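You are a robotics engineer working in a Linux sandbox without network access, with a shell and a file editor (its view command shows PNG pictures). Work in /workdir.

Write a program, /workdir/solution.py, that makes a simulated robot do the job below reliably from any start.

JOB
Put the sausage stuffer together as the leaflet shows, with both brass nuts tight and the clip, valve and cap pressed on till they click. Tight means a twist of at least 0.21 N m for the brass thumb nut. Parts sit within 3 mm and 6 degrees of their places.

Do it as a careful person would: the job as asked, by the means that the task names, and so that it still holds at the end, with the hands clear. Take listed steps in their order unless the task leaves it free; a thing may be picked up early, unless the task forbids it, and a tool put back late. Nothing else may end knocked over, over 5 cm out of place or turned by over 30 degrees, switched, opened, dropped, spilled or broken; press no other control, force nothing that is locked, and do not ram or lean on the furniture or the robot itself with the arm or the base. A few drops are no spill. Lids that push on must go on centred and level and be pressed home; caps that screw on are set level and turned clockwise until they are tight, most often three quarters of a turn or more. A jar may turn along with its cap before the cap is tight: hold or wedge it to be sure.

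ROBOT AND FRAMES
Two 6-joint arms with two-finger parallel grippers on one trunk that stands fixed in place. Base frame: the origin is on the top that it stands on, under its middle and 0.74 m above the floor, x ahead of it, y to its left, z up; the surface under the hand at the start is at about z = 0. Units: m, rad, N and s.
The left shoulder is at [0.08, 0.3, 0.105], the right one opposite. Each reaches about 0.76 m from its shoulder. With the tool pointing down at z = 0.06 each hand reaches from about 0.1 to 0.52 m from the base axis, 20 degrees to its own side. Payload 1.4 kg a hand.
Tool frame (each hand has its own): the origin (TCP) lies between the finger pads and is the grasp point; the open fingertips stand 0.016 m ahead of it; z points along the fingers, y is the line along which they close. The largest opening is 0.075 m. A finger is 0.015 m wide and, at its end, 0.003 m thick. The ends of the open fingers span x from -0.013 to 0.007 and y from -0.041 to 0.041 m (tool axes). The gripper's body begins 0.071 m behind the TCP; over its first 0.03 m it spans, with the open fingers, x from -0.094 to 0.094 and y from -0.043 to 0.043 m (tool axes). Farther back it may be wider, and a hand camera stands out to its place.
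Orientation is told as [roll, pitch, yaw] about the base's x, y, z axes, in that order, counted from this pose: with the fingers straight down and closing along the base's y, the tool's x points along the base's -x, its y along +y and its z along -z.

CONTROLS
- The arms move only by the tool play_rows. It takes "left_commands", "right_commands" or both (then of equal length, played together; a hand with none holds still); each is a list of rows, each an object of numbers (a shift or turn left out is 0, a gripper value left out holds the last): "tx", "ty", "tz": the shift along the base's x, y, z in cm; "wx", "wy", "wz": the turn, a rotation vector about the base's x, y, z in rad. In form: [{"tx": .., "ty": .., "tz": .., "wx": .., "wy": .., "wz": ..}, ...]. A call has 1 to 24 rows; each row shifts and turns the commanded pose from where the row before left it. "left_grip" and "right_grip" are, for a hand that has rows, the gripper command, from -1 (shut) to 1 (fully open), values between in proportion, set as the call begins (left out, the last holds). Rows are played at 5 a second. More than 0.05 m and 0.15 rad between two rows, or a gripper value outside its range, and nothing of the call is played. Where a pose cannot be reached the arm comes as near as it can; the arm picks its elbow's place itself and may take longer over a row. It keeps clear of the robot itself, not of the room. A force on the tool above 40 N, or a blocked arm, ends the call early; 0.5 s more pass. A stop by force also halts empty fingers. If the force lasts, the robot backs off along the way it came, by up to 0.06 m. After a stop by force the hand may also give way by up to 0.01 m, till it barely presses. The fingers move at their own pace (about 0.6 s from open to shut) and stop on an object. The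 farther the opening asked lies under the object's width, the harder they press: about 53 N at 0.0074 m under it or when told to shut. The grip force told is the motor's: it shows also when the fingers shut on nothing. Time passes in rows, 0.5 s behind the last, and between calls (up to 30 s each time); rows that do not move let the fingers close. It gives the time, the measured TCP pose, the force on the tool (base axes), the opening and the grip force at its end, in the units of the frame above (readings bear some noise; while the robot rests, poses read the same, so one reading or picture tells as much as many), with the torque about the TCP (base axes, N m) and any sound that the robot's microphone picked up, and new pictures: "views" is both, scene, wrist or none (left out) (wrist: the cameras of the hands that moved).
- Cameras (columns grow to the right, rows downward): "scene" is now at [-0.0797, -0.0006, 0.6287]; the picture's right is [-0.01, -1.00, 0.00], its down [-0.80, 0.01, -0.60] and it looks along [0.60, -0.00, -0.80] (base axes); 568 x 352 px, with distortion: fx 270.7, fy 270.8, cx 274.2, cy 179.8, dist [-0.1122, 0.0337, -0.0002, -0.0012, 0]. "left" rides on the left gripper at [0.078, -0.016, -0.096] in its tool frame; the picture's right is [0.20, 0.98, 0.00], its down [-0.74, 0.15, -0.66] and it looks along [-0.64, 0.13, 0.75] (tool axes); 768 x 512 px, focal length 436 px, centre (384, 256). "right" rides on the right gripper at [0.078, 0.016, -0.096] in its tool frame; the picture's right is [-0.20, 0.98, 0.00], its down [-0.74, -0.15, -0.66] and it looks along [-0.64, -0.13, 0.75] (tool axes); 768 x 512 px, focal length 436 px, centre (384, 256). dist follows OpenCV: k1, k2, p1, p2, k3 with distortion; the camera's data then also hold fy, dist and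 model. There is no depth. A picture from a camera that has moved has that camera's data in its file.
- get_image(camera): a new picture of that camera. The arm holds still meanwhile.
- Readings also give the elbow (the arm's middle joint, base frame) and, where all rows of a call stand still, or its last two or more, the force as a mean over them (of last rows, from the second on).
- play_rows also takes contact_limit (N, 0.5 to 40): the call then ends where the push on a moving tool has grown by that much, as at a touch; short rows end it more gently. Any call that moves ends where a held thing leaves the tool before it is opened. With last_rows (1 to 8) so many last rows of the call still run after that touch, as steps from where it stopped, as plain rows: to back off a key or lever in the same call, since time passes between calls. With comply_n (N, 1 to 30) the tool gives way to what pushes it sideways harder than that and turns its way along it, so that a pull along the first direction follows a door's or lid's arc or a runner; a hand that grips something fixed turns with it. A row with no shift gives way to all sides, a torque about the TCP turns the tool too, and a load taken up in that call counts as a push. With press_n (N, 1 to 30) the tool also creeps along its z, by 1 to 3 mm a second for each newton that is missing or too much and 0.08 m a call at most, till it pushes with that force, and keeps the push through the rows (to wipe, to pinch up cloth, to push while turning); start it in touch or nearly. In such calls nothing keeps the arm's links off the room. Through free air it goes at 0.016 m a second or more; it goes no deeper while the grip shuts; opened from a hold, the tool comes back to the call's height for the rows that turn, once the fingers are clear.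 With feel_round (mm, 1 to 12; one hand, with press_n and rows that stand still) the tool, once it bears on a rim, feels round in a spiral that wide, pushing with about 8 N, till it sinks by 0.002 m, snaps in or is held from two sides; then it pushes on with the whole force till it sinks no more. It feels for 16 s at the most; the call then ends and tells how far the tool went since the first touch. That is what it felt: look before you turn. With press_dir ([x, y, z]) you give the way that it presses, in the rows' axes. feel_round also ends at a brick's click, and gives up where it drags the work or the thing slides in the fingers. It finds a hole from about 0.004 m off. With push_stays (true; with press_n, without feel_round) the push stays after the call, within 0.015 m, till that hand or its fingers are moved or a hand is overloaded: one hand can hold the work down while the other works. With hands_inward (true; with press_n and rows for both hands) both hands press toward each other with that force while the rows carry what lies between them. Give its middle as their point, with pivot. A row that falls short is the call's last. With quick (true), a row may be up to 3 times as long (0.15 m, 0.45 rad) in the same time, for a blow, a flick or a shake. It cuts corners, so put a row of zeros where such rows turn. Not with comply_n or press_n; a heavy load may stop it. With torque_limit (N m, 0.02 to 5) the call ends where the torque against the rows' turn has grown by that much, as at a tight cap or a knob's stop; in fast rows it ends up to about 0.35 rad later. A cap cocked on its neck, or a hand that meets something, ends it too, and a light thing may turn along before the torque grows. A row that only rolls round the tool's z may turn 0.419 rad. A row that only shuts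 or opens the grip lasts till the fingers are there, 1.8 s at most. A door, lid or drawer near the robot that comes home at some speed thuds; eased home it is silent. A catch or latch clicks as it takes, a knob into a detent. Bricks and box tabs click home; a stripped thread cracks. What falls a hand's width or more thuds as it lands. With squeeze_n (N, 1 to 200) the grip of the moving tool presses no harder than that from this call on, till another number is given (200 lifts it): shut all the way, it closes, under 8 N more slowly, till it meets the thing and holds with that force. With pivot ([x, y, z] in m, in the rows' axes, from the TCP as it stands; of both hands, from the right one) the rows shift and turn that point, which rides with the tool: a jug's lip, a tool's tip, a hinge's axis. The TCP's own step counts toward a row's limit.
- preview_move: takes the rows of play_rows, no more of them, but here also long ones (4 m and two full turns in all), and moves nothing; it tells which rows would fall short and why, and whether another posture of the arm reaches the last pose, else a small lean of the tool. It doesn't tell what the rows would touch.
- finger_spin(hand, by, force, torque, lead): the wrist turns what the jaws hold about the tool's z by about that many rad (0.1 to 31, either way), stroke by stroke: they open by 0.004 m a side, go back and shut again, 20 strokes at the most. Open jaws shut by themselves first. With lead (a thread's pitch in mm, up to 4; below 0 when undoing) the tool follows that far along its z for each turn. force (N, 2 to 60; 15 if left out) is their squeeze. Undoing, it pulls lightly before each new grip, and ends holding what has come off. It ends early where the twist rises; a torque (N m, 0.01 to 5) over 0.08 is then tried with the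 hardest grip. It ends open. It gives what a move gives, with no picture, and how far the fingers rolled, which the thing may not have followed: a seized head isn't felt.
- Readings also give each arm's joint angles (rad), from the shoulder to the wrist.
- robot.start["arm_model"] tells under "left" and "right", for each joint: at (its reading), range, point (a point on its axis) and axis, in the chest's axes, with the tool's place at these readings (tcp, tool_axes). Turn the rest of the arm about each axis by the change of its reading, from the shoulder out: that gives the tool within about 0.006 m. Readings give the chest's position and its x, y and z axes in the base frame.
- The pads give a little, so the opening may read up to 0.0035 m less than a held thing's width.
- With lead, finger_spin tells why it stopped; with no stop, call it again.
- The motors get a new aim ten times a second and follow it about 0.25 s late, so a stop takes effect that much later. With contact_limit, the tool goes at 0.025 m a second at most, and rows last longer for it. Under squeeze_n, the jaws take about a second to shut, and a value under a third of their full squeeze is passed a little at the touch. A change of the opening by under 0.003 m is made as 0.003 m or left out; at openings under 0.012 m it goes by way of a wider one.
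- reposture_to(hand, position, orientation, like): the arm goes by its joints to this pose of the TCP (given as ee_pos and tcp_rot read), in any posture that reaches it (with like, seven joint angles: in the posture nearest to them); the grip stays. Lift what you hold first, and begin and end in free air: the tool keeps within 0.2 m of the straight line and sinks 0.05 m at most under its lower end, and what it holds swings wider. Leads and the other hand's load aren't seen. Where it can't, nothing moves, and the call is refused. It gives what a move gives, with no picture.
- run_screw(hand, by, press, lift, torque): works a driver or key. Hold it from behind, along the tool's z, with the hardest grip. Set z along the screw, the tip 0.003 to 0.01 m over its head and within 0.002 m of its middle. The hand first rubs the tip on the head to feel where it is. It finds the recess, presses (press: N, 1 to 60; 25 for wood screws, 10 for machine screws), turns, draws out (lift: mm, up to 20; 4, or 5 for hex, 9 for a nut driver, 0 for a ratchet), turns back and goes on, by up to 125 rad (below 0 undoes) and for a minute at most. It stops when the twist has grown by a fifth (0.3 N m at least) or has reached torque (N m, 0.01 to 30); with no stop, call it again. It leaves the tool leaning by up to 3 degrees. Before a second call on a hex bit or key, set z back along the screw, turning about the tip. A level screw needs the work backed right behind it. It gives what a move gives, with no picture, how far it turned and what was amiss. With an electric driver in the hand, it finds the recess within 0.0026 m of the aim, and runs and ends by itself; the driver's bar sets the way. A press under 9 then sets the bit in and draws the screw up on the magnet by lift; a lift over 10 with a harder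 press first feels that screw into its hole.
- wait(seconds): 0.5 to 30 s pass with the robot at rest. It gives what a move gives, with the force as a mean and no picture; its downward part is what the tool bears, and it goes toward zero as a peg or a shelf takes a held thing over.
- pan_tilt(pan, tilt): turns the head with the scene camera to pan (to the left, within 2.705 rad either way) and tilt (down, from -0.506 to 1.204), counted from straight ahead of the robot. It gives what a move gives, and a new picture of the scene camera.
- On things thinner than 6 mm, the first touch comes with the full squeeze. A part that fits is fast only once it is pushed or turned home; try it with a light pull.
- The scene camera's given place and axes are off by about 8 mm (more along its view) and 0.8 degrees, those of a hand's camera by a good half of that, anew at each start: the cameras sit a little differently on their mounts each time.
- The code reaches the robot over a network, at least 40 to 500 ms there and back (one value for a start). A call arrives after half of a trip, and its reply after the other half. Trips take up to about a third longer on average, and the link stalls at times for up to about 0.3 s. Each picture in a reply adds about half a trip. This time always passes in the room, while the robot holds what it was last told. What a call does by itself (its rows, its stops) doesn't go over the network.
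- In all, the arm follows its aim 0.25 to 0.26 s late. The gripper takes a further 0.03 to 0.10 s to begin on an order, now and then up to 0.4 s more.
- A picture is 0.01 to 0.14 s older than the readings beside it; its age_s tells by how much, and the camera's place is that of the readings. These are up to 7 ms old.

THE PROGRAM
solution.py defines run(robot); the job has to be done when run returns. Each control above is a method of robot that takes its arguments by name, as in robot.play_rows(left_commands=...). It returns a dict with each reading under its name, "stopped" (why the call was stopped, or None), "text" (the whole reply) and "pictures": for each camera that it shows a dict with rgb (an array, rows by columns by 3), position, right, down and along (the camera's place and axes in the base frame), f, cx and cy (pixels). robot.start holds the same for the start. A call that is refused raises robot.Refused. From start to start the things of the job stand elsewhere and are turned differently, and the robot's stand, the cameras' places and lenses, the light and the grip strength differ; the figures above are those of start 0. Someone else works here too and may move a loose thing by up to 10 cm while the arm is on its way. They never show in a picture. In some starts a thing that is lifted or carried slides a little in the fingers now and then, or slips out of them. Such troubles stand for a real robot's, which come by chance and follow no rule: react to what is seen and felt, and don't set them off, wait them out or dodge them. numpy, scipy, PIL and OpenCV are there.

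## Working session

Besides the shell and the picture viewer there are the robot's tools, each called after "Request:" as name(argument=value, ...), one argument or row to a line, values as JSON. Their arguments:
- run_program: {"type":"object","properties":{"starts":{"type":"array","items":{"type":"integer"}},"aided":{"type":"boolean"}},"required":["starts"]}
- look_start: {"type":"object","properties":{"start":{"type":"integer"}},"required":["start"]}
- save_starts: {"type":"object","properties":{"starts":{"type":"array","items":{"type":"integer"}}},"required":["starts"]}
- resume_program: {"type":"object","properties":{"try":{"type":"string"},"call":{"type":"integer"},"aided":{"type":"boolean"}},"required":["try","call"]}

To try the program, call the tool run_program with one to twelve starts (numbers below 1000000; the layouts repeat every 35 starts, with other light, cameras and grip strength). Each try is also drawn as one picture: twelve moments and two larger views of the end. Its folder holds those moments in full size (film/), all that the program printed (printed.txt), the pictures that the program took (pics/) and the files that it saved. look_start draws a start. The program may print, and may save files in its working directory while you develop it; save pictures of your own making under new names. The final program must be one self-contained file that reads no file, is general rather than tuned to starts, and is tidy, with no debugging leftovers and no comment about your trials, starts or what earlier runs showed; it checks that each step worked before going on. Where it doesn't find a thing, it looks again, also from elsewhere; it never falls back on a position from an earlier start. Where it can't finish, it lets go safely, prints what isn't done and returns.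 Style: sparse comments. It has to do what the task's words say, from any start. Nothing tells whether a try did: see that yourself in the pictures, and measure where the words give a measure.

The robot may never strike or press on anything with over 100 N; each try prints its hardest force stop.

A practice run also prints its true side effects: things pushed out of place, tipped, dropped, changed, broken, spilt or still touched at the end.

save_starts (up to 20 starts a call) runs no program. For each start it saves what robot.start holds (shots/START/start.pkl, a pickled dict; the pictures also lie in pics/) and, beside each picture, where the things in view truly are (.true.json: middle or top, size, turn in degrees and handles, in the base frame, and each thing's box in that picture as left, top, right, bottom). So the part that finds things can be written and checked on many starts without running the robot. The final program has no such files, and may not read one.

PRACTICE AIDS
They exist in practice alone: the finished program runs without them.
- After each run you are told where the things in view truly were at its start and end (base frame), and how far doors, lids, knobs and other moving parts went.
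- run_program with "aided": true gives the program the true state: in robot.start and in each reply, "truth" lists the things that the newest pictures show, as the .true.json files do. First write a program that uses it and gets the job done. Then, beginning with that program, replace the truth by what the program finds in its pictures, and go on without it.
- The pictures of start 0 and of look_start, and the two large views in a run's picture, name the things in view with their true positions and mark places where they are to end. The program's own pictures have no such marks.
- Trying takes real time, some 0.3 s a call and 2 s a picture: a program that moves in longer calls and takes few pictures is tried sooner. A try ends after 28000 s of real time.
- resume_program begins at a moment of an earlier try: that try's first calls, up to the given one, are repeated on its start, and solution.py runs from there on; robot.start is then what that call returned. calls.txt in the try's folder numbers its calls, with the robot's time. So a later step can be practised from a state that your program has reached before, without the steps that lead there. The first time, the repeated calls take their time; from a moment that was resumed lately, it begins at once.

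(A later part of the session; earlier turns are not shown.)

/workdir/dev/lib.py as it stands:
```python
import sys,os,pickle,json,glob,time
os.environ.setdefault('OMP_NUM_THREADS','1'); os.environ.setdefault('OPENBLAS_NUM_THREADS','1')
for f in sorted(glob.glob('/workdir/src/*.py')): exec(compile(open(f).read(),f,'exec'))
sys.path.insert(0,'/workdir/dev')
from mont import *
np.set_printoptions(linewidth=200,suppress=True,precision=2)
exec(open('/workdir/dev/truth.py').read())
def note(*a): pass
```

```bash
cd /workdir && cat src/j_plan.py; cat dev/tab.py; cat dev/hooks.py; cat build.py
```

```text
# ---------------------------------------------------------------- planning paths, views and grasps

CRUISING_GAP, LEAST_GAP = 0.014, 0.0012
APPROACH, NEAR = 0.075, 0.028
NARROW, RELEASE = 0.007, 0.003
STOPOVER, DEAD_END = 2.5, 25
PAD_CORNERS = np.array([(-9, -14), (7, 15.5)])
HAND_CORNERS = np.array([(-0.008, 0.016, 1), (0.007, 0.016, 1), (-0.066, -0.059, 1), (-0.098, -0.067, 1),
                         (0.092, -0.086, 1)])

Hold = collections.namedtuple('Hold', 'arm tool site turn')
Move = collections.namedtuple('Move', 'body hold stopover')


def backed(T, distance):
    return T @ pose(-distance * EZ)


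def detours(arm, ends, count, rng):
    """Joint angles scattered about the straight way between two postures, mostly above it."""
    between = ends[0] + np.clip(rng.uniform(-0.4, 1.4, (count, 1)), 0, 1) * (ends[1] - ends[0])
    scale = rng.uniform(0.05, 1, (count, 1))
    moved = shifted(forward(arm.side, between), scale * rng.normal((0, 0, 0.1), (0.11, 0.11, 0.06), (count, 3)))
    bent = between + scale * (rng.normal(0, 0.2, (count, 6)) / JOINT_WEIGHT ** 0.6 + (0, -0.3, -0.15, 0, 0, 0))
    return np.r_[inverse(arm.side, moved), bent]


def plan_path(world, arm, goal):
    """Tool poses along straight joint moves that keep clear of everything; a lazy roadmap finds the corners."""
    load = apply(arm.held.local, arm.held.shape.cloud) if arm.held else None
    ends = np.array([arm.angles, inverse(arm.side, goal)])
    within_limits(ends[1])

    def margins(tools):
        return np.c_[world.clearance(arm, tools, arm.width, load), world.altitude(tools, arm.width, load)]

    def between(a, b, step):
        return forward(arm.side, np.linspace(a, b, int(abs((b - a) * JOINT_WEIGHT).max() / step) + 2)[1:])

    def free(tools):
        leeway = end_margins - 1.5 * MM + 0.2 * norm(tools[:, None, :3, 3] - end_poses[:, :3, 3])[..., None]
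        good = (margins(tools) >= np.minimum(leeway.min(1), (CRUISING_GAP, world.floor))).all(1)
        if arm.held and arm.held.kind == 'barrel':
            good &= (tools @ arm.held.local)[:, 2, 2] > np.cos(28 * DEG)
        return good

    end_poses, rng = forward(arm.side, ends), np.random.default_rng(0)
    end_margins, nodes, checked = margins(end_poses), ends, {}
    exits = [exit for d in (0.025, 0.05, 0.09, 0.14) for exit in (shifted(end_poses, d * EZ), backed(end_poses, d))]
    for count in (0, 20, 60, 150, 300):
        extra = detours(arm, ends, count, rng) if count else inverse(arm.side, np.concatenate(exits))
        extra = extra[arm.calibration.room(extra) > 0.04]
        for batch in np.array_split(extra, len(extra) // 50 + 1):
            nodes = np.r_[nodes, batch[free(forward(arm.side, batch))]] if len(batch) else nodes
        lengths = norm((nodes[:, None] - nodes) * JOINT_WEIGHT) + 0.05
        for (i, j), passable in checked.items():
            lengths[i, j] = lengths[j, i] = lengths[i, j] * passable
        for _ in range(40 + count):
            before = csgraph.dijkstra(lengths ** (1.5 if count > 20 else 1), indices=1, return_predecessors=True)[1]
            route = [0]
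            while before[route[-1]] >= 0:
                route.append(before[route[-1]])
            if len(route) == 1:
                break
            for i, j in zip(route, route[1:]):
                if (i, j) not in checked:
                    checked[i, j] = free(between(nodes[i], nodes[j], 0.02)).all()
                if not checked[i, j]:
                    lengths[i, j] = lengths[j, i] = 0
                    break
            else:
                legs = [between(nodes[i], nodes[j], 0.035 if arm.held else 0.05) for i, j in zip(route, route[1:])]
                return [T for leg in legs for T in (*leg, leg[-1])][:-1]
    raise Trouble('there is no free path')


def reach_cost(arm, tools, lenience=0):
    """A cost for being near a joint's limit at any of the poses along the last but two axis."""
    room = arm.calibration.room(inverse(arm.side, tools)).min(-1)
    return np.where(room > 0.045 - 0.035 * lenience, np.maximum(1 - room / 0.25, 0) ** 2 * 2.5, np.inf)


def gap_cost(gap, lenience=0):
    return np.where(gap > LEAST_GAP - 2 * MM * lenience, np.maximum(1 - gap / (6 * MM), 0) ** 2 * 4, np.inf)


def clutter_cost(world, tools, opening):
    return np.clip(-world.altitude(tools, opening) / 0.003, 0, 8)


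def mishap_cost(world, tools):
    """A cost for tool poses like those at which something went wrong before."""
    cost = np.zeros(len(tools))
    for T in world.mishaps:
        apart = norm(tools[:, :3, 3] - T[:3, 3]) / 0.03, norm((tools[:, :3, :3] - T[:3, :3]).reshape(-1, 9)) / 0.6
        cost += 2 * np.exp(-apart[0] ** 2 - apart[1] ** 2)
    return cost


def plan_view(world, arm, marks, distance, unlike=(), subject=None, others=None, berth=0.04):
    """A tool pose whose camera shows the marks, from a direction unlike the given ones."""
    middle = marks.mean(0)
    heading = np.arctan2(*(middle - shoulder(arm.side))[1::-1])
    grid = np.array(list(itertools.product(
        np.arange(-100, 101, 25), np.arange(-20, 81, 16), (-35, 0, 35), (-0.35, 0, 0.35), (1, 1.25, 1.5))))
    R = rz(heading) @ rx(grid[:, 2] * DEG) @ ry(-grid[:, 1] * DEG) @ rz(grid[:, 0] * DEG) @ TOOL_DOWN
    rays = unit(np.c_[grid[:, 3], np.full(len(grid), -0.27), np.ones(len(grid))]) @ arm.camera.local[:3, :3].T
    sights = np.einsum('nij,nj->ni', R, rays)
    tools = pose(middle - sights * distance * grid[:, 4:] - R @ arm.camera.local[:3, 3], R)
    cost = reach_cost(arm, tools[:, None]) + 0.3 * norm((inverse(arm.side, tools) - arm.angles) * JOINT_WEIGHT)
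    cost += 1.5 * (grid[:, 4] - 1) + abs(grid[:, 3]) + 2 * (sights[:, 2] + 0.72) ** 2
    for direction in unlike:
        cost += 2.5 * (sights @ unit(direction)) ** 2
    order = np.argsort(cost)[:np.isfinite(cost).sum()]
    best, best_cost = None, np.inf
    for batch in np.split(order, range(60, len(order), 60)):
        if not len(batch) or cost[batch[0]] > best_cost:
            break
        batch = batch[world.altitude(tools[batch], arm.width) > world.floor + 0.01]
        for k in batch[world.clearance(arm, tools[batch], arm.width, others=others, berth=berth) > 0.018]:
            if cost[k] < best_cost:
                camera = tools[k] @ arm.camera.local
                blockers = world.blockers(camera, subject)
                blockers[world.arms.index(arm)] = hand_mesh(arm.gap_mm), inv(arm.camera.local)
                p = apply(inv(camera), marks)
                lost = hidden(p, blockers, 4 * MM) | (abs(p[:, :2]) > p[:, 2:] * (0.82, 0.54)).any(1)
                if lost.mean() < 0.8 and cost[k] + 5 * lost.mean() < best_cost:
                    best, best_cost = tools[k], cost[k] + 5 * lost.mean()
    return best


class Grasps:
    """All the tool poses, in a part's frame, that pinch it at one of its sites."""

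    def __init__(self, shape):
        poses, details, sites = [], [], []
        leans, offsets = np.arange(-170, 181, 10), list(itertools.product((-5, -1, 3), (5, 9, 12, 14.5, 17)))
        if shape.mesh.radius < 0.013:
            offsets = list(itertools.product(np.arange(-7, 6, 1.5), np.arange(9, 18, 1.5)))
        for site, flip, lean in itertools.product(shape.sites, (1, -1)[:1 + (len(shape.alike) == 1)],
                                                  leans[abs(leans) <= shape.lean]):
            y = flip * np.asarray(site.axis)
            z = rot(y * lean * DEG) @ -EZ
            x = np.cross(y, z)
            face = np.array([u * site.half_length * np.cross(y, EZ) + v * site.half_height * EZ
                             for u in np.linspace(-1, 1, 9) for v in np.linspace(-1, 1, 9)]) @ np.c_[x, z]
            for offset in offsets:
                depth = np.minimum(face + offset - PAD_CORNERS[0], PAD_CORNERS[1] - face - offset).min(1)
                touch = face[depth > 1.5]
                if len(touch) and np.ptp(touch, axis=0).max() > 3:
                    weak = np.maximum(1 - norm(np.ptp(touch, axis=0)) / 14, 0) + np.maximum(1 - depth.max() / 6, 0)
                    cost = site.cost + 2 * weak ** 2 + (lean / 50) ** 2 + 0.02 * norm(np.subtract(offset, (-1, 6)))
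                    poses.append(pose((site.centre - np.c_[x, z] @ offset) * MM, np.c_[x, y, z]))
                    details.append((site.width * MM, cost))
                    sites.append(site)
        poses, details = np.array(poses), np.array(details)
        keep = np.ones(len(poses), bool)
        for width, distance in itertools.product(set(details[:, 0]), (0, 0.012, 0.03)):
            for k in np.array_split(np.flatnonzero(keep & (details[:, 0] == width)), len(poses) // 200 + 1):
                balls = placed_balls(backed(poses[k], distance), hand_balls(round(self.opening(width) / MM)))
                keep[k] = (shape.distance(balls[..., :3]) - balls[..., 3]).min(1) > 2 * MM
        self.poses, self.widths, self.costs = poses[keep], *details[keep].T
        self.sites = list(itertools.compress(sites, keep))

    @staticmethod
    def opening(width):
        return min(width + 0.014, FULL_OPENING)


@functools.lru_cache()
def grasps_of(shape):
    return Grasps(shape)


class Holds:
    """What it costs to take or leave a part at some poses with each grasp; collisions are checked on demand."""

    def __init__(self, world, arm, body, parts, rise, picking, holds=None, widths=None, ignore=()):
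        grasps = grasps_of(body.shape)
        self.world, self.arm, self.parts, self.rise, self.picking = world, arm, parts, rise, picking
        self.holds, self.widths = (grasps.poses, grasps.widths) if holds is None else (holds, widths)
        self.lenience = holds is not None
        self.backs, self.ignore = (0.012, 0.035, APPROACH) if picking else (0.012, 0.04), (body, *ignore)
        upward = np.einsum('pi,hij->phj', parts[:, 2, :3], self.holds[:, :3]) + parts[:, None, 2, 3:] * (0, 0, 0, 1)
        lowest = (upward[..., [0, 2, 3]] @ HAND_CORNERS.T).min(-1) - abs(upward[..., 1]) * (self.widths / 2 + 0.008)
        self.cost, self.checked = np.full(lowest.shape, np.inf), np.zeros(lowest.shape, bool)
        rows, columns = np.nonzero((upward[..., 2] < -0.15) & (lowest > LEAST_GAP - 3 * MM * self.lenience))
        tools = parts[rows] @ self.holds[columns]
        stations = np.stack([tools, shifted(tools, rise), backed(tools, self.backs[-1])], 1)
        self.cost[rows, columns] = (reach_cost(arm, stations, self.lenience) + 0.5 * (1 + upward[rows, columns, 2])
                                    + mishap_cost(world, tools))

    def gaps(self, tools, width, opening):
        stations = [(backed(tools, d), opening) for d in (0, *self.backs)]
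        stations += [(shifted(tools, t * self.rise), width) for t in (0.5, 1)]
        gap, parked = np.full(len(tools), FAR), [forward(-self.arm.side, PARKED)]
        for poses, jaws in stations:
            left = gap > -2 * MM * self.lenience
            if left.any():
                gap[left] = np.minimum(gap[left], self.world.clearance(
                    self.arm, poses[left], jaws, ignore=self.ignore, others=parked, taper=12 if self.picking else 30))
        return gap

    def confirm(self, rows, columns):
        fresh = ~self.checked[rows, columns]
        for width in set(self.widths[columns[fresh]]):
            k = fresh & (self.widths[columns] == width)
            tools = self.parts[rows[k]] @ self.holds[columns[k]]
            if self.picking:
                cost = gap_cost(self.gaps(tools, width, Grasps.opening(width)))
                tight = cost > 1.5
                cost[tight] = np.minimum(cost[tight], 1.5 + gap_cost(self.gaps(tools[tight], width, width + NARROW)))
            else:
                cost = gap_cost(self.gaps(tools, width, width + RELEASE) + 0.7 * MM, self.lenience)
            self.cost[rows[k], columns[k]] += cost + clutter_cost(self.world, tools, width)
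        self.checked[rows, columns] = True


def cheapest(base, *ends):
    """The grasp that costs least at all ends together: its cost, its index and the pose to use at each end."""
    while True:
        total = base + sum(end.cost.min(0) for end in ends)
        order = np.argsort(total)[:min(24, np.isfinite(total).sum())]
        if not len(order):
            return np.inf, None, None
        rows = [end.cost[:, order].argmin(0) for end in ends]
        if all(end.checked[r[0], order[0]] for end, r in zip(ends, rows)):
            return total[order[0]], order[0], [r[0] for r in rows]
        for end, r in zip(ends, rows):
            end.confirm(r, order)


def free_spots(world, body):
    """Places on the table, within easy reach, that leave room round a part."""
    spots = np.array(list(itertools.product(np.arange(0.14, 0.47, 0.02), np.arange(-0.38, 0.39, 0.02), [0.01])))
    room = np.min([norm(spots[:, :2] - shoulder(side)[:2]) - 0.11 for side in (1, -1)], 0)
    room = np.minimum(room, ground_value(ndimage.distance_transform_edt(world.relief == 0) * GROUND_CELL, spots) - 0.02)
    for other in world.bodies:
        if other.known and other is not body:
            room = np.minimum(room, cKDTree(apply(other.T, other.shape.cloud)[:, :2]).query(spots[:, :2])[0])
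    spare, chosen = room - body.shape.mesh.radius, []
    for k in np.argsort(0.1 * abs(spots[:, 0] - 0.3) - np.minimum(spare, 0.05)):
        if spare[k] > 0.018 and all(norm(spots[k] - c) > 0.075 for c in chosen):
            chosen.append(spots[k])
    return np.array(chosen[:12]).reshape(-1, 3) * (1, 1, 0)


def resting_poses(shape, spots, rests, step=30):
    poses = []
    for rest in rests:
        centred = shifted(rest, apply(rest, shape.mesh.centre) * (-1, -1, 0))
        turns = rz(np.arange(0, 1 if shape.round and abs(rest[2, 2]) > 0.9 else 360, step) * DEG)
        poses += [pose(spot, R) @ centred for spot in spots for R in turns]
    return np.array(poses).reshape(-1, 4, 4)


def best_leg(body, starts, ends):
    """The cost of the best way to carry a part from one set of poses to another, and the hold for it."""
    grasps = grasps_of(body.shape)
    legs = [(*cheapest(grasps.costs, start, end), start) for start, end in zip(starts, ends)]
    cost, grasp, rows, start = min(legs, key=lambda leg: leg[0])
    if grasp is None:
        return np.inf, None
    turn = body.shape.alike[rows[0]]
    return cost, Hold(start.arm, turn @ grasps.poses[grasp], grasps.sites[grasp], turn)


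def holds_at(world, body, T, rise, picking, ignore=()):
    return [Holds(world, arm, body, T @ body.shape.alike, rise, picking, ignore=ignore) for arm in world.arms]


def plan_stopover(world, body, picks, seats, limit):
    """The cheapest move to a free place on the table, counting the way on to the seats if any are given."""
    shape, costs = body.shape, grasps_of(body.shape).costs
    stops = resting_poses(shape, free_spots(world, body), shape.rests if shape.round else shape.rests[:1])
    holds = [holds_at(world, body, T, 0.03 * EZ, True) for T in stops]

    def hope(there):
        first, second = (min((costs + a.cost.min(0) + b.cost.min(0)).min() for a, b in zip(there, ends))
                         for ends in (picks, seats or there))
        return STOPOVER + first + min(second, DEAD_END)

    move, hopes = None, np.array([hope(there) for there in holds])
    for _ in range(25):
        if not len(hopes) or hopes.min() >= limit:
            break
        k = hopes.argmin()
        cost, hold = best_leg(body, picks, holds[k])
        cost += STOPOVER + min(best_leg(body, holds[k], seats or holds[k])[0], DEAD_END)
        if cost < limit:
            limit, move = cost, Move(body, hold, stops[k])
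        hopes = np.array([hope(there) if old < limit else old for old, there in zip(hopes, holds)])
        hopes[k] = np.inf
    return move


def plan_move(world, body, seat, rise):
    """The next move toward seating a part: straight there, by way of the table, or clearing away a neighbour."""
    lift = lift_for(world, body)
    picks, seats = holds_at(world, body, body.T, lift, True), holds_at(world, body, seat, rise, False)
    cost, hold = best_leg(body, picks, seats)
    move = Move(body, hold, None) if hold else None
    if best_leg(body, picks, picks)[1]:
        least = best_leg(body, seats, seats)[0]
        if cost > least + STOPOVER:
            move = plan_stopover(world, body, picks, seats, cost) or move
        return move
    loose = [other for other in world.bodies if other.known and other.shape.sites and not other.fitted
             and other is not body]
    loose.sort(key=lambda other: norm(other.middle - body.middle) - other.shape.mesh.radius)
    for count in (1, 2):
        for others in itertools.combinations(loose[:4], count):
            picks = holds_at(world, body, body.T, lift, True, others)
            if best_leg(body, picks, picks)[1]:
                for other in others:
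                    move = move or plan_stopover(world, other, holds_at(world, other, other.T, lift_for(world, other),
                                                                        True), None, np.inf)
            if move:
                return move
    return None


def lift_for(world, body):
    """How far a part has to go straight up to come free of where it is."""
    heights = np.arange(0.02, 0.11, 0.005)
    gaps = np.full(len(heights), FAR)
    cloud = apply(body.T, body.shape.cloud) + heights[:, None, None] * EZ
    for other in world.bodies:
        if other.known and other is not body and other.kind != 'leaflet':
            gaps = np.minimum(gaps, other.shape.distance(apply(inv(other.T), cloud)).min(1))
    return (heights[np.argmax(gaps > 6 * MM)] + 0.008) * EZ
import json,glob,os,collections
T={}
for i in range(35):
    if not os.path.exists(f'shots/{i}'): continue
    d={}
    for f in glob.glob(f'shots/{i}/pics/*.true.json'):
        for t in json.load(open(f))['things']:
            d[(t['name'],tuple(t['centre']))]=t
    T[i]=list(d.values())
names=['stuffer frame','parts board','filled barrel','drip pan','stuffing horn','horn clip','piston','air valve','gear yoke','crank','rod cap','brass thumb nut']
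if __name__=='__main__':
  for n in names:
    print(n, set(tuple(t['size']) for i in T for t in T[i] if t['name']==n))
    print('  '+' | '.join(f"{i}:{int(t['centre'][0]*1000)},{int(t['centre'][1]*1000)},{int(t['centre'][2]*1000)},{int(t['yaw'])}"+(f",t{t['tilt']}" if t['tilt'] else '') for i in T for t in T[i] if t['name']==n))
  print(collections.Counter(t['name'] for i in T for t in T[i]))


# ================================================================ dev hooks
import pickle, resource, time, traceback, base64, zlib, io
np.set_printoptions(linewidth=220, suppress=True, precision=2)
DEV = dict(calls=0, log=[], looks=[], out=None, time=0, world=None)


def note(*items):
    if DEV.get('held') is not None:
        return DEV['held'].append(items)
    text = []
    if items[0] == 'rivals' and not items[2]:
        return
    if items[0] == 'candidate':
        items = ('      cand', items[1].kind, items[2], 'shown', items[3], 'apart', items[4], apply(items[5].camera.T @ items[2].T, items[1].shape.mesh.centre) / MM)
    for x in items:
        if isinstance(x, np.ndarray) and x.shape == (6,):
            x = '[%.1f %.1f %.1f | %.1f %.1f %.1f]' % (*x[:3] / MM, *x[3:] / DEG)
        elif isinstance(x, (float, np.floating)):
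            x = '%.2f' % x
        text.append(str(x))
    if DEV['out']:
        DEV['out'].write('#%d %.0fs %s\n' % (DEV['calls'], DEV['time'], ' '.join(text)))
        DEV['out'].flush()


class Recorder:
    def __init__(self, robot):
        self.robot, self.start, self.Refused = robot, robot.start, robot.Refused
        if CONFIG.get('state'):
            left, right = robot.get_image(camera='left'), robot.get_image(camera='right')
            self.start = dict(robot.start, pictures={**left['pictures'], **right['pictures']})
        self.keep('start', {}, self.start)

    def keep(self, name, kw, reply):
        slim = dict(reply)
        slim['pictures'] = {k: {a: b for a, b in v.items() if a != 'rgb'} for k, v in reply.get('pictures', {}).items()}
        DEV['log'].append((DEV['calls'], name, kw, slim))
        things = reply.get('truth') or []
        for t in things['things'] if isinstance(things, dict) else things:
            DEV.setdefault('truth', {})[t['name'], t['centre'][0] > 0 and 'nut' in t['name'] and tuple(np.round(t['centre'], 2))] = t
        DEV['time'], DEV['reply'] = reply.get('time_s', DEV['time']), reply

    def __getattr__(self, name):
        def call(**kw):
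            reply = getattr(self.robot, name)(**kw)
            DEV['calls'] += 1
            self.keep(name, kw, reply)
            odd = [t for t in reply["text"].splitlines() if not t.startswith(("stops so far", 'left_', 'right_', 'left joi', 'right joi', 'time_s', 'chest', 'head', 'every row', 'stops so far'))]
            if odd and name != 'get_image':
                note('   reply:', re.sub('; the commanded pose now[^/]*', '', ' / '.join(odd))[:300])
            return reply
        return call


def snapshot(world):
    state = dict(P=world.belief.P, calls=DEV['calls'], relief=world.relief, head=world.head.local, arms=[], bodies=[],
                 grids=(world.unseen.astype(np.float16), world.clutter.astype(np.float16), world.paper), more=[(b.rivals, b.sights[:1] + b.sights[1:][-30:], b.ghosts, b.origin) for b in world.bodies])
    owners = [a.calibration for a in world.arms] + world.bodies
    for a in world.arms:
        state['arms'].append((a.calibration.values, a.calibration.q, a.calibration.slack, a.camera.local, a.aim, a.bias,
                              a.table_tone, a.doubt, world.bodies.index(a.held) if a.held else None,
                              getattr(a, 'grasped', None)))
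    for b in world.bodies:
        state['bodies'].append((b.local, owners.index(b.parent) if b.parent else None, b.known, b.fitted))
    return pickle.loads(pickle.dumps(state))


def checkpoint(world, name):
    pickle.dump(snapshot(world), open('state_%04d_%s.pkl' % (DEV['calls'], name.replace(' ', '_')), 'wb'))


_look = World.look
world_relief = lambda w: w.relief


def _logged_look(self, arm, *focus):
    before = snapshot(self)
    found = _look(self, arm, *focus)
    before['P'], before['relief'], before['grids'] = before['P'].astype(np.float32), world_relief(self), None
    DEV['looks'].append((DEV['calls'], arm.name, [self.bodies.index(b) for b in focus], before,
                         dict(snapshot(self), P=None, grids=None, relief=before['relief']), [a.width for a in self.arms]))
    return found


World.look = _logged_look


def restore(world, state):
    owners = [a.calibration for a in world.arms] + world.bodies
    world.belief.P, world.relief, world.head.local, DEV['calls'] = state['P'], state.get('relief', world.relief), state['head'], state['calls']
    for a, s in zip(world.arms, state['arms']):
        (a.calibration.values, a.calibration.q, a.calibration.slack, a.camera.local, a.aim, a.bias, a.table_tone,
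         a.doubt, held, a.grasped) = s
        a.calibration.cached = None
        a.held = None if held is None else world.bodies[held]
    for b, (b.local, parent, b.known, b.fitted) in zip(world.bodies, state['bodies']):
        b.parent = None if parent is None else owners[parent]
    if state.get('grids'):
        world.unseen, world.clutter, world.paper = state['grids'][0].astype(float), state['grids'][1].astype(float), state['grids'][2]
    for b, more in zip(world.bodies, state.get('more', [([], [EX, EY], [], None)] * 20)):
        b.rivals, b.sights, b.ghosts, b.origin = [list(m) for m in more[:3]] + [more[3]]


_measure = World.measure
Sighting.__str__ = lambda s: 'sup %.2f col %.2f len %d sur %.1f' % (s.support, s.colour, s.length, s.surprise)


def _logged_measure(self, picture, camera, body, in_focus):
    before, DEV['held'] = body.T, []
    try:
        there = _measure(self, picture, camera, body, in_focus)
    finally:
        held, DEV['held'] = DEV['held'], None
    for items in held:
        if items[-1] or not there:
            note(*items[:3], 'LOOSE' if items[3] else '', twist_between(before, body.T) if there else '')
    return there


World.measure = _logged_measure


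_do_step, _run, _survey = do_step, run, survey


def do_step(world, step):
    if step.body.fitted:
        return
    checkpoint(world, step.name)
    if step.name == CONFIG.get('stop'):
        raise KeyboardInterrupt
    note('=====', step.name)
    _do_step(world, step)


def survey(world):
    DEV['world'] = world
    if CONFIG.get('state'):
        restore(world, pickle.loads(zlib.decompress(base64.b64decode(CONFIG['state']))))
        DEV['calls'] += 2
    else:
        _survey(world)
        DEV['survey'] = 'survey %.0fs %d views' % (DEV['time'], len(DEV['looks']))
        report = []
        for b in world.bodies:
            ts = [t for t in DEV.get('truth', {}).values() if TN.get(t['name']) == b.kind]
            if not b.known:
                report.append(b.kind + ':NONE')
            elif ts:
                t = min(ts, key=lambda t: norm(b.middle - t['centre']))
                Ts = truth_poses(t)[1]
                d, a = norm(b.middle - apply(Ts[0], b.shape.mesh.centre)) / MM, min(b.shape.angle_between(b.T, T) for T in Ts) / DEG
                note('found', b.kind, b.middle / MM, d, a, len(b.rivals), b.certain)
                if d > (14 if b.kind != 'leaflet' else 40) or a > (6 if len(Ts) == 1 else 20) or (not b.certain and b.kind != 'leaflet'):
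                    report.append('%s:%.0fmm/%.0fdeg/r%d' % (b.kind, d, a, len(b.rivals)))
        print(DEV['survey'], *report)
    for step in leaflet_steps(world):
        if step.name in CONFIG.get('skip', ()):
            step.body.fitted = True


def run(robot):
    DEV['out'] = open('log.txt', 'w')
    t0 = time.time()
    try:
        _run(Recorder(robot))
    except KeyboardInterrupt:
        pass
    except Exception:
        note(traceback.format_exc())
        print(traceback.format_exc().splitlines()[-1])
    print('calls', DEV['calls'], 'robot %.0fs real %.0fs cpu %.0fs' % (DEV['time'], time.time() - t0, time.process_time()),
          'MB', resource.getrusage(0).ru_maxrss >> 10)
    checkpoint(DEV['world'], 'end')
    pickle.dump(DEV['log'], open('log.pkl', 'wb'))
    pickle.dump(DEV['looks'], open('looks.pkl', 'wb'))
#!/usr/bin/env python3
"""build.py final | build.py [truth=1] [stop=NAME] [skip=a,b] [state=FILE] [extra=FILE]"""
import sys,glob,re,base64,zlib
src=''.join(open(f).read() for f in sorted(glob.glob('/workdir/src/*.py')))
if sys.argv[1:]==['final']:
    src=re.sub(r'^ *note\(.*\)\n','',src,flags=re.M)
    assert 'note(' not in src
else:
    cfg=dict(a.split('=',1) for a in sys.argv[1:])
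    if 'skip' in cfg: cfg['skip']=cfg['skip'].split(',')
    if 'state' in cfg:
        f,=glob.glob(cfg['state']); print('resume at call',int(re.search(r'state_(\d+)',f).group(1)),f)
        cfg['state']=base64.b64encode(zlib.compress(open(f,'rb').read())).decode()
    t=open('/workdir/dev/truth.py').read(); t=t[:t.index('def show')]
    src+='\n\nCONFIG=%r\n'%cfg+t+open('/workdir/dev/hooks.py').read()
    if 'extra' in cfg: src+=open(cfg['extra']).read()
compile(src,'solution.py','exec'); open('/workdir/solution.py','w').write(src)
```

```bash
cd /workdir && python3 dev/tab.py | head -4 | cut -c1-900; cat dev/runs.py dev/replay.py
```

```text
stuffer frame {(0.18, 0.21, 0.171)}
  0:425,46,86,-2 | 1:414,62,86,-85 | 2:373,139,86,-90 | 3:411,58,86,-92 | 4:392,-1,86,-94 | 5:390,-47,86,-90 | 6:375,160,86,-83 | 7:355,40,86,-89 | 8:388,151,86,-86 | 9:401,-36,86,-91 | 10:378,-50,86,-90 | 11:386,54,86,-90 | 12:345,57,86,-89 | 13:357,164,86,-95 | 14:364,-63,86,92 | 15:368,92,86,-108 | 16:409,252,86,-95 | 17:392,25,86,-91 | 18:411,-21,86,-98 | 19:365,38,86,-93 | 20:359,41,86,-90 | 21:390,-39,86,-93 | 22:413,257,86,-93 | 23:378,50,86,-90 | 24:338,142,86,-93 | 25:381,58,86,-96 | 26:345,244,86,-87 | 27:247,57,86,-166 | 29:382,166,86,-90 | 30:368,140,86,-81 | 31:409,6,86,-93 | 32:396,-57,86,-87 | 33:387,32,86,-89 | 34:340,174,86,-82
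parts board {(0.27, 0.07, 0.034)}
  0:438,-225,17,-90 | 1:438,-225,17,-90 | 3:428,-223,17,-92 | 4:472,-277,17,-93 | 5:438,-325,17,-90 | 7:456,-217,17,-89 | 9:430,-369,17,-92 | 10:443,-331,17,-90 | 11:445,-195,17,-94 | 12:457,-203,17,-83 | 14:438,-325,17,-90 | 15:438,-225,17,-90 | 17:438,-225,17,-90 | 18:458,-293,17,-91 | 19:419,-215,17,-87 | 20:450,-209,17,-93 | 21:424,-362,17,-85 | 23:423,-271,17,-91 | 25:438,-225,17,-90 | 27:434,-293,17,-86 | 31:430,-285,17,-92 | 32:438,-325,17,-90 | 33:438,-225,17,-90
exec(open('/workdir/dev/lib.py').read())
_h=open('/workdir/dev/hooks.py').read(); DEV={}
exec(_h[_h.index('def restore'):_h.index('_measure = World')])
def rundir(n):
    if '.' in n: return '/workdir/runs/%03d_start%s'%(int(n.split('.')[0]),n.split('.')[1])
    return glob.glob('/workdir/runs/%s*'%n)[0]
class Run:
    class Refused(Exception): pass
    def __init__(s,n):
        s.d=rundir(n); s.log=pickle.load(open(s.d+'/log.pkl','rb')); s.k=0
        files=sorted(glob.glob(s.d+'/pics/*.png'),key=lambda f:int(os.path.basename(f).split('_')[0])); s.files={}
        by={}
        for f in files: by.setdefault(os.path.basename(f)[:-4].split('_')[1],[]).append((f,json.load(open(f[:-4]+'.json'))))
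        for c,name,kw,r in s.log:
            for cam,p in r['pictures'].items():
                while by.get(cam):
                    f,j=by[cam].pop(0)
                    if abs(np.array(j['position'])-p['position']).max()<1e-6 and abs(np.array(j['along'])-p['along']).max()<1e-6: s.files[c,cam]=f; break
        s.byc={c:(name,kw,r) for c,name,kw,r in s.log}
        s.start=s.reply(0)
        if not s.start['pictures']: s.start['pictures']=pickle.load(open('/workdir/shots/0/start.pkl','rb'))['pictures']
        if os.path.exists(s.d+'/looks.pkl'): s.looks={l[0]:l for l in pickle.load(open(s.d+'/looks.pkl','rb'))}
    def reply(s,c):
        r=dict(s.byc[c][2]); r['pictures']={cam:dict(p,rgb=cv2.imread(s.files[c,cam])[...,::-1]) for cam,p in r['pictures'].items()}; return r
    def __getattr__(s,name):
        if name not in ('play_rows','get_image','pan_tilt','wait'): raise AttributeError(name)
        def call(**kw):
            s.k+=1; assert s.log[s.k][1]==name,(s.k,name); return s.reply(s.log[s.k][0])
        return call
    def world(s,c,after=True):
        """world, arm and picture of the look at call c"""
        _,name,focus,st0,st1,widths=s.looks[c]; w=World(s)
        restore(w,pickle.loads(pickle.dumps(dict(st1 if after else st0,P=st0['P'].astype(float)))))
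        for a,x in zip(w.arms,widths): a.width=x
        arm=w.arms[name=='right']; pic=Picture(s.reply(c)['pictures'][name],arm.table_tone)
        if not arm.held: pic.blank(pic.silhouette(hand_mesh(arm.gap_mm),inv(arm.camera.local)))
        w.focus=[w.bodies[i] for i in focus]
        return w,arm,pic
    def overlay(s,c,kinds=None,size=(700,470),full=False,plain=False,gain=1.3):
        w,arm,pic=s.world(c); V=inv(arm.camera.T)
        bs=[b for b in w.bodies if b.known and (b.kind in kinds if kinds else full or b in w.focus)]
        items=[(b.shape.mesh,V@b.T) for b in bs]; bl=w.blockers(arm.camera.T)
        box=(0,0,*pic.size) if full else None
        if not full:
            px=Edges(pic,*items[0],[]).pixels if not kinds else np.concatenate([Edges(pic,m,T,[]).pixels for b,(m,T) in zip(bs,items) if b.kind==kinds[0]])
            if not kinds: px=Edges(pic,w.focus[0].shape.mesh,V@w.focus[0].T,[]).pixels
            box=(*(px.min(0)-25),*(px.max(0)+25)) if len(px) else None
        return show(pic,[] if plain else items,size,gain,False,bl,box)
def state(n,name='end',width=None):
    R=Run(n); w=World(R); restore(w,pickle.load(open(glob.glob(R.d+'/state_*%s.pkl'%name)[0],'rb')))
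    c=int(os.path.basename(glob.glob(R.d+'/state_*%s.pkl'%name)[0]).split('_')[1])
    for k in range(c,-1,-1):
        if k in R.byc and 'left_width' in R.byc[k][2]: break
    for a in w.arms: a.width=R.byc[k][2][a.name+'_width']
    return R,w
"""replay.py RUN.start ... : runs look+scan over a run's survey pictures with the present code"""
exec(open('/workdir/dev/cands.py').read().split('rows=[]')[0])
for n in sys.argv[1:]:
    R=Run(n); TR=truths(R); w=World(R); t0=time.time(); ev=[]; C=[0]
    def note(*a):
        if a[0]=='FOUND': ev.append('%d+%s'%(C[0],a[1]))
        if a[0]=='LOST': ev.append('%d-%s'%(C[0],a[1].upper()))
        if a[0]=='rivals' and a[2]: ev.append('%d~%s'%(C[0],a[1]))
        if a[0]=='candidate' and a[1].kind in os.environ.get('SHOW',''): print(C[0],a[1].kind,'sup %.2f col %.2f len %d sur %.0f sh %.2f ap %.2f'%(a[2].support,a[2].colour,a[2].length,a[2].surprise,a[3],a[4]),apply(a[5].camera.T@a[2].T,a[1].shape.mesh.centre)/MM)
    for arm in w.arms: w.find_mount(arm,R.start['pictures'][arm.name])
    overlook(w,R.start['pictures']['scene'])
    for c,name,kw,r in R.log[1:]:
        C[0]=c
        if 'time_s' in r:
            for a in w.arms: a.read(r)
        if name!='get_image': continue
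        rep=R.reply(c); w.call=lambda *a,**k:rep
        if kw['camera']=='scene': overlook(w)
        else:
            arm=w.arms[kw['camera']=='right']; w.look(arm); scan(w,w.latest,arm.camera)
    ts=truth_at(TR,c); rep=[]
    for b in w.bodies:
        cand=[t for t in ts if TN[t['name']]==b.kind]
        if not b.known: rep.append(b.kind+':NONE')
        elif cand and b.kind!='leaflet':
            t=min(cand,key=lambda t:norm(b.middle-t['centre'])); Ts=truth_poses(t)[1]
            d,a=norm(b.middle-t['centre'])/MM,min(b.shape.angle_between(b.T,T) for T in Ts)/DEG
            if d>14 or a>(6 if len(Ts)==1 else 20) or not b.certain: rep.append('%s:%.0fmm/%.0fdeg/r%d'%(b.kind,d,a,len(b.rivals)))
    print(n,'%.0fs'%(time.time()-t0),' '.join(ev),'=>',*rep,flush=True)
BrokenPipeError: [Errno 32] Broken pipe
```

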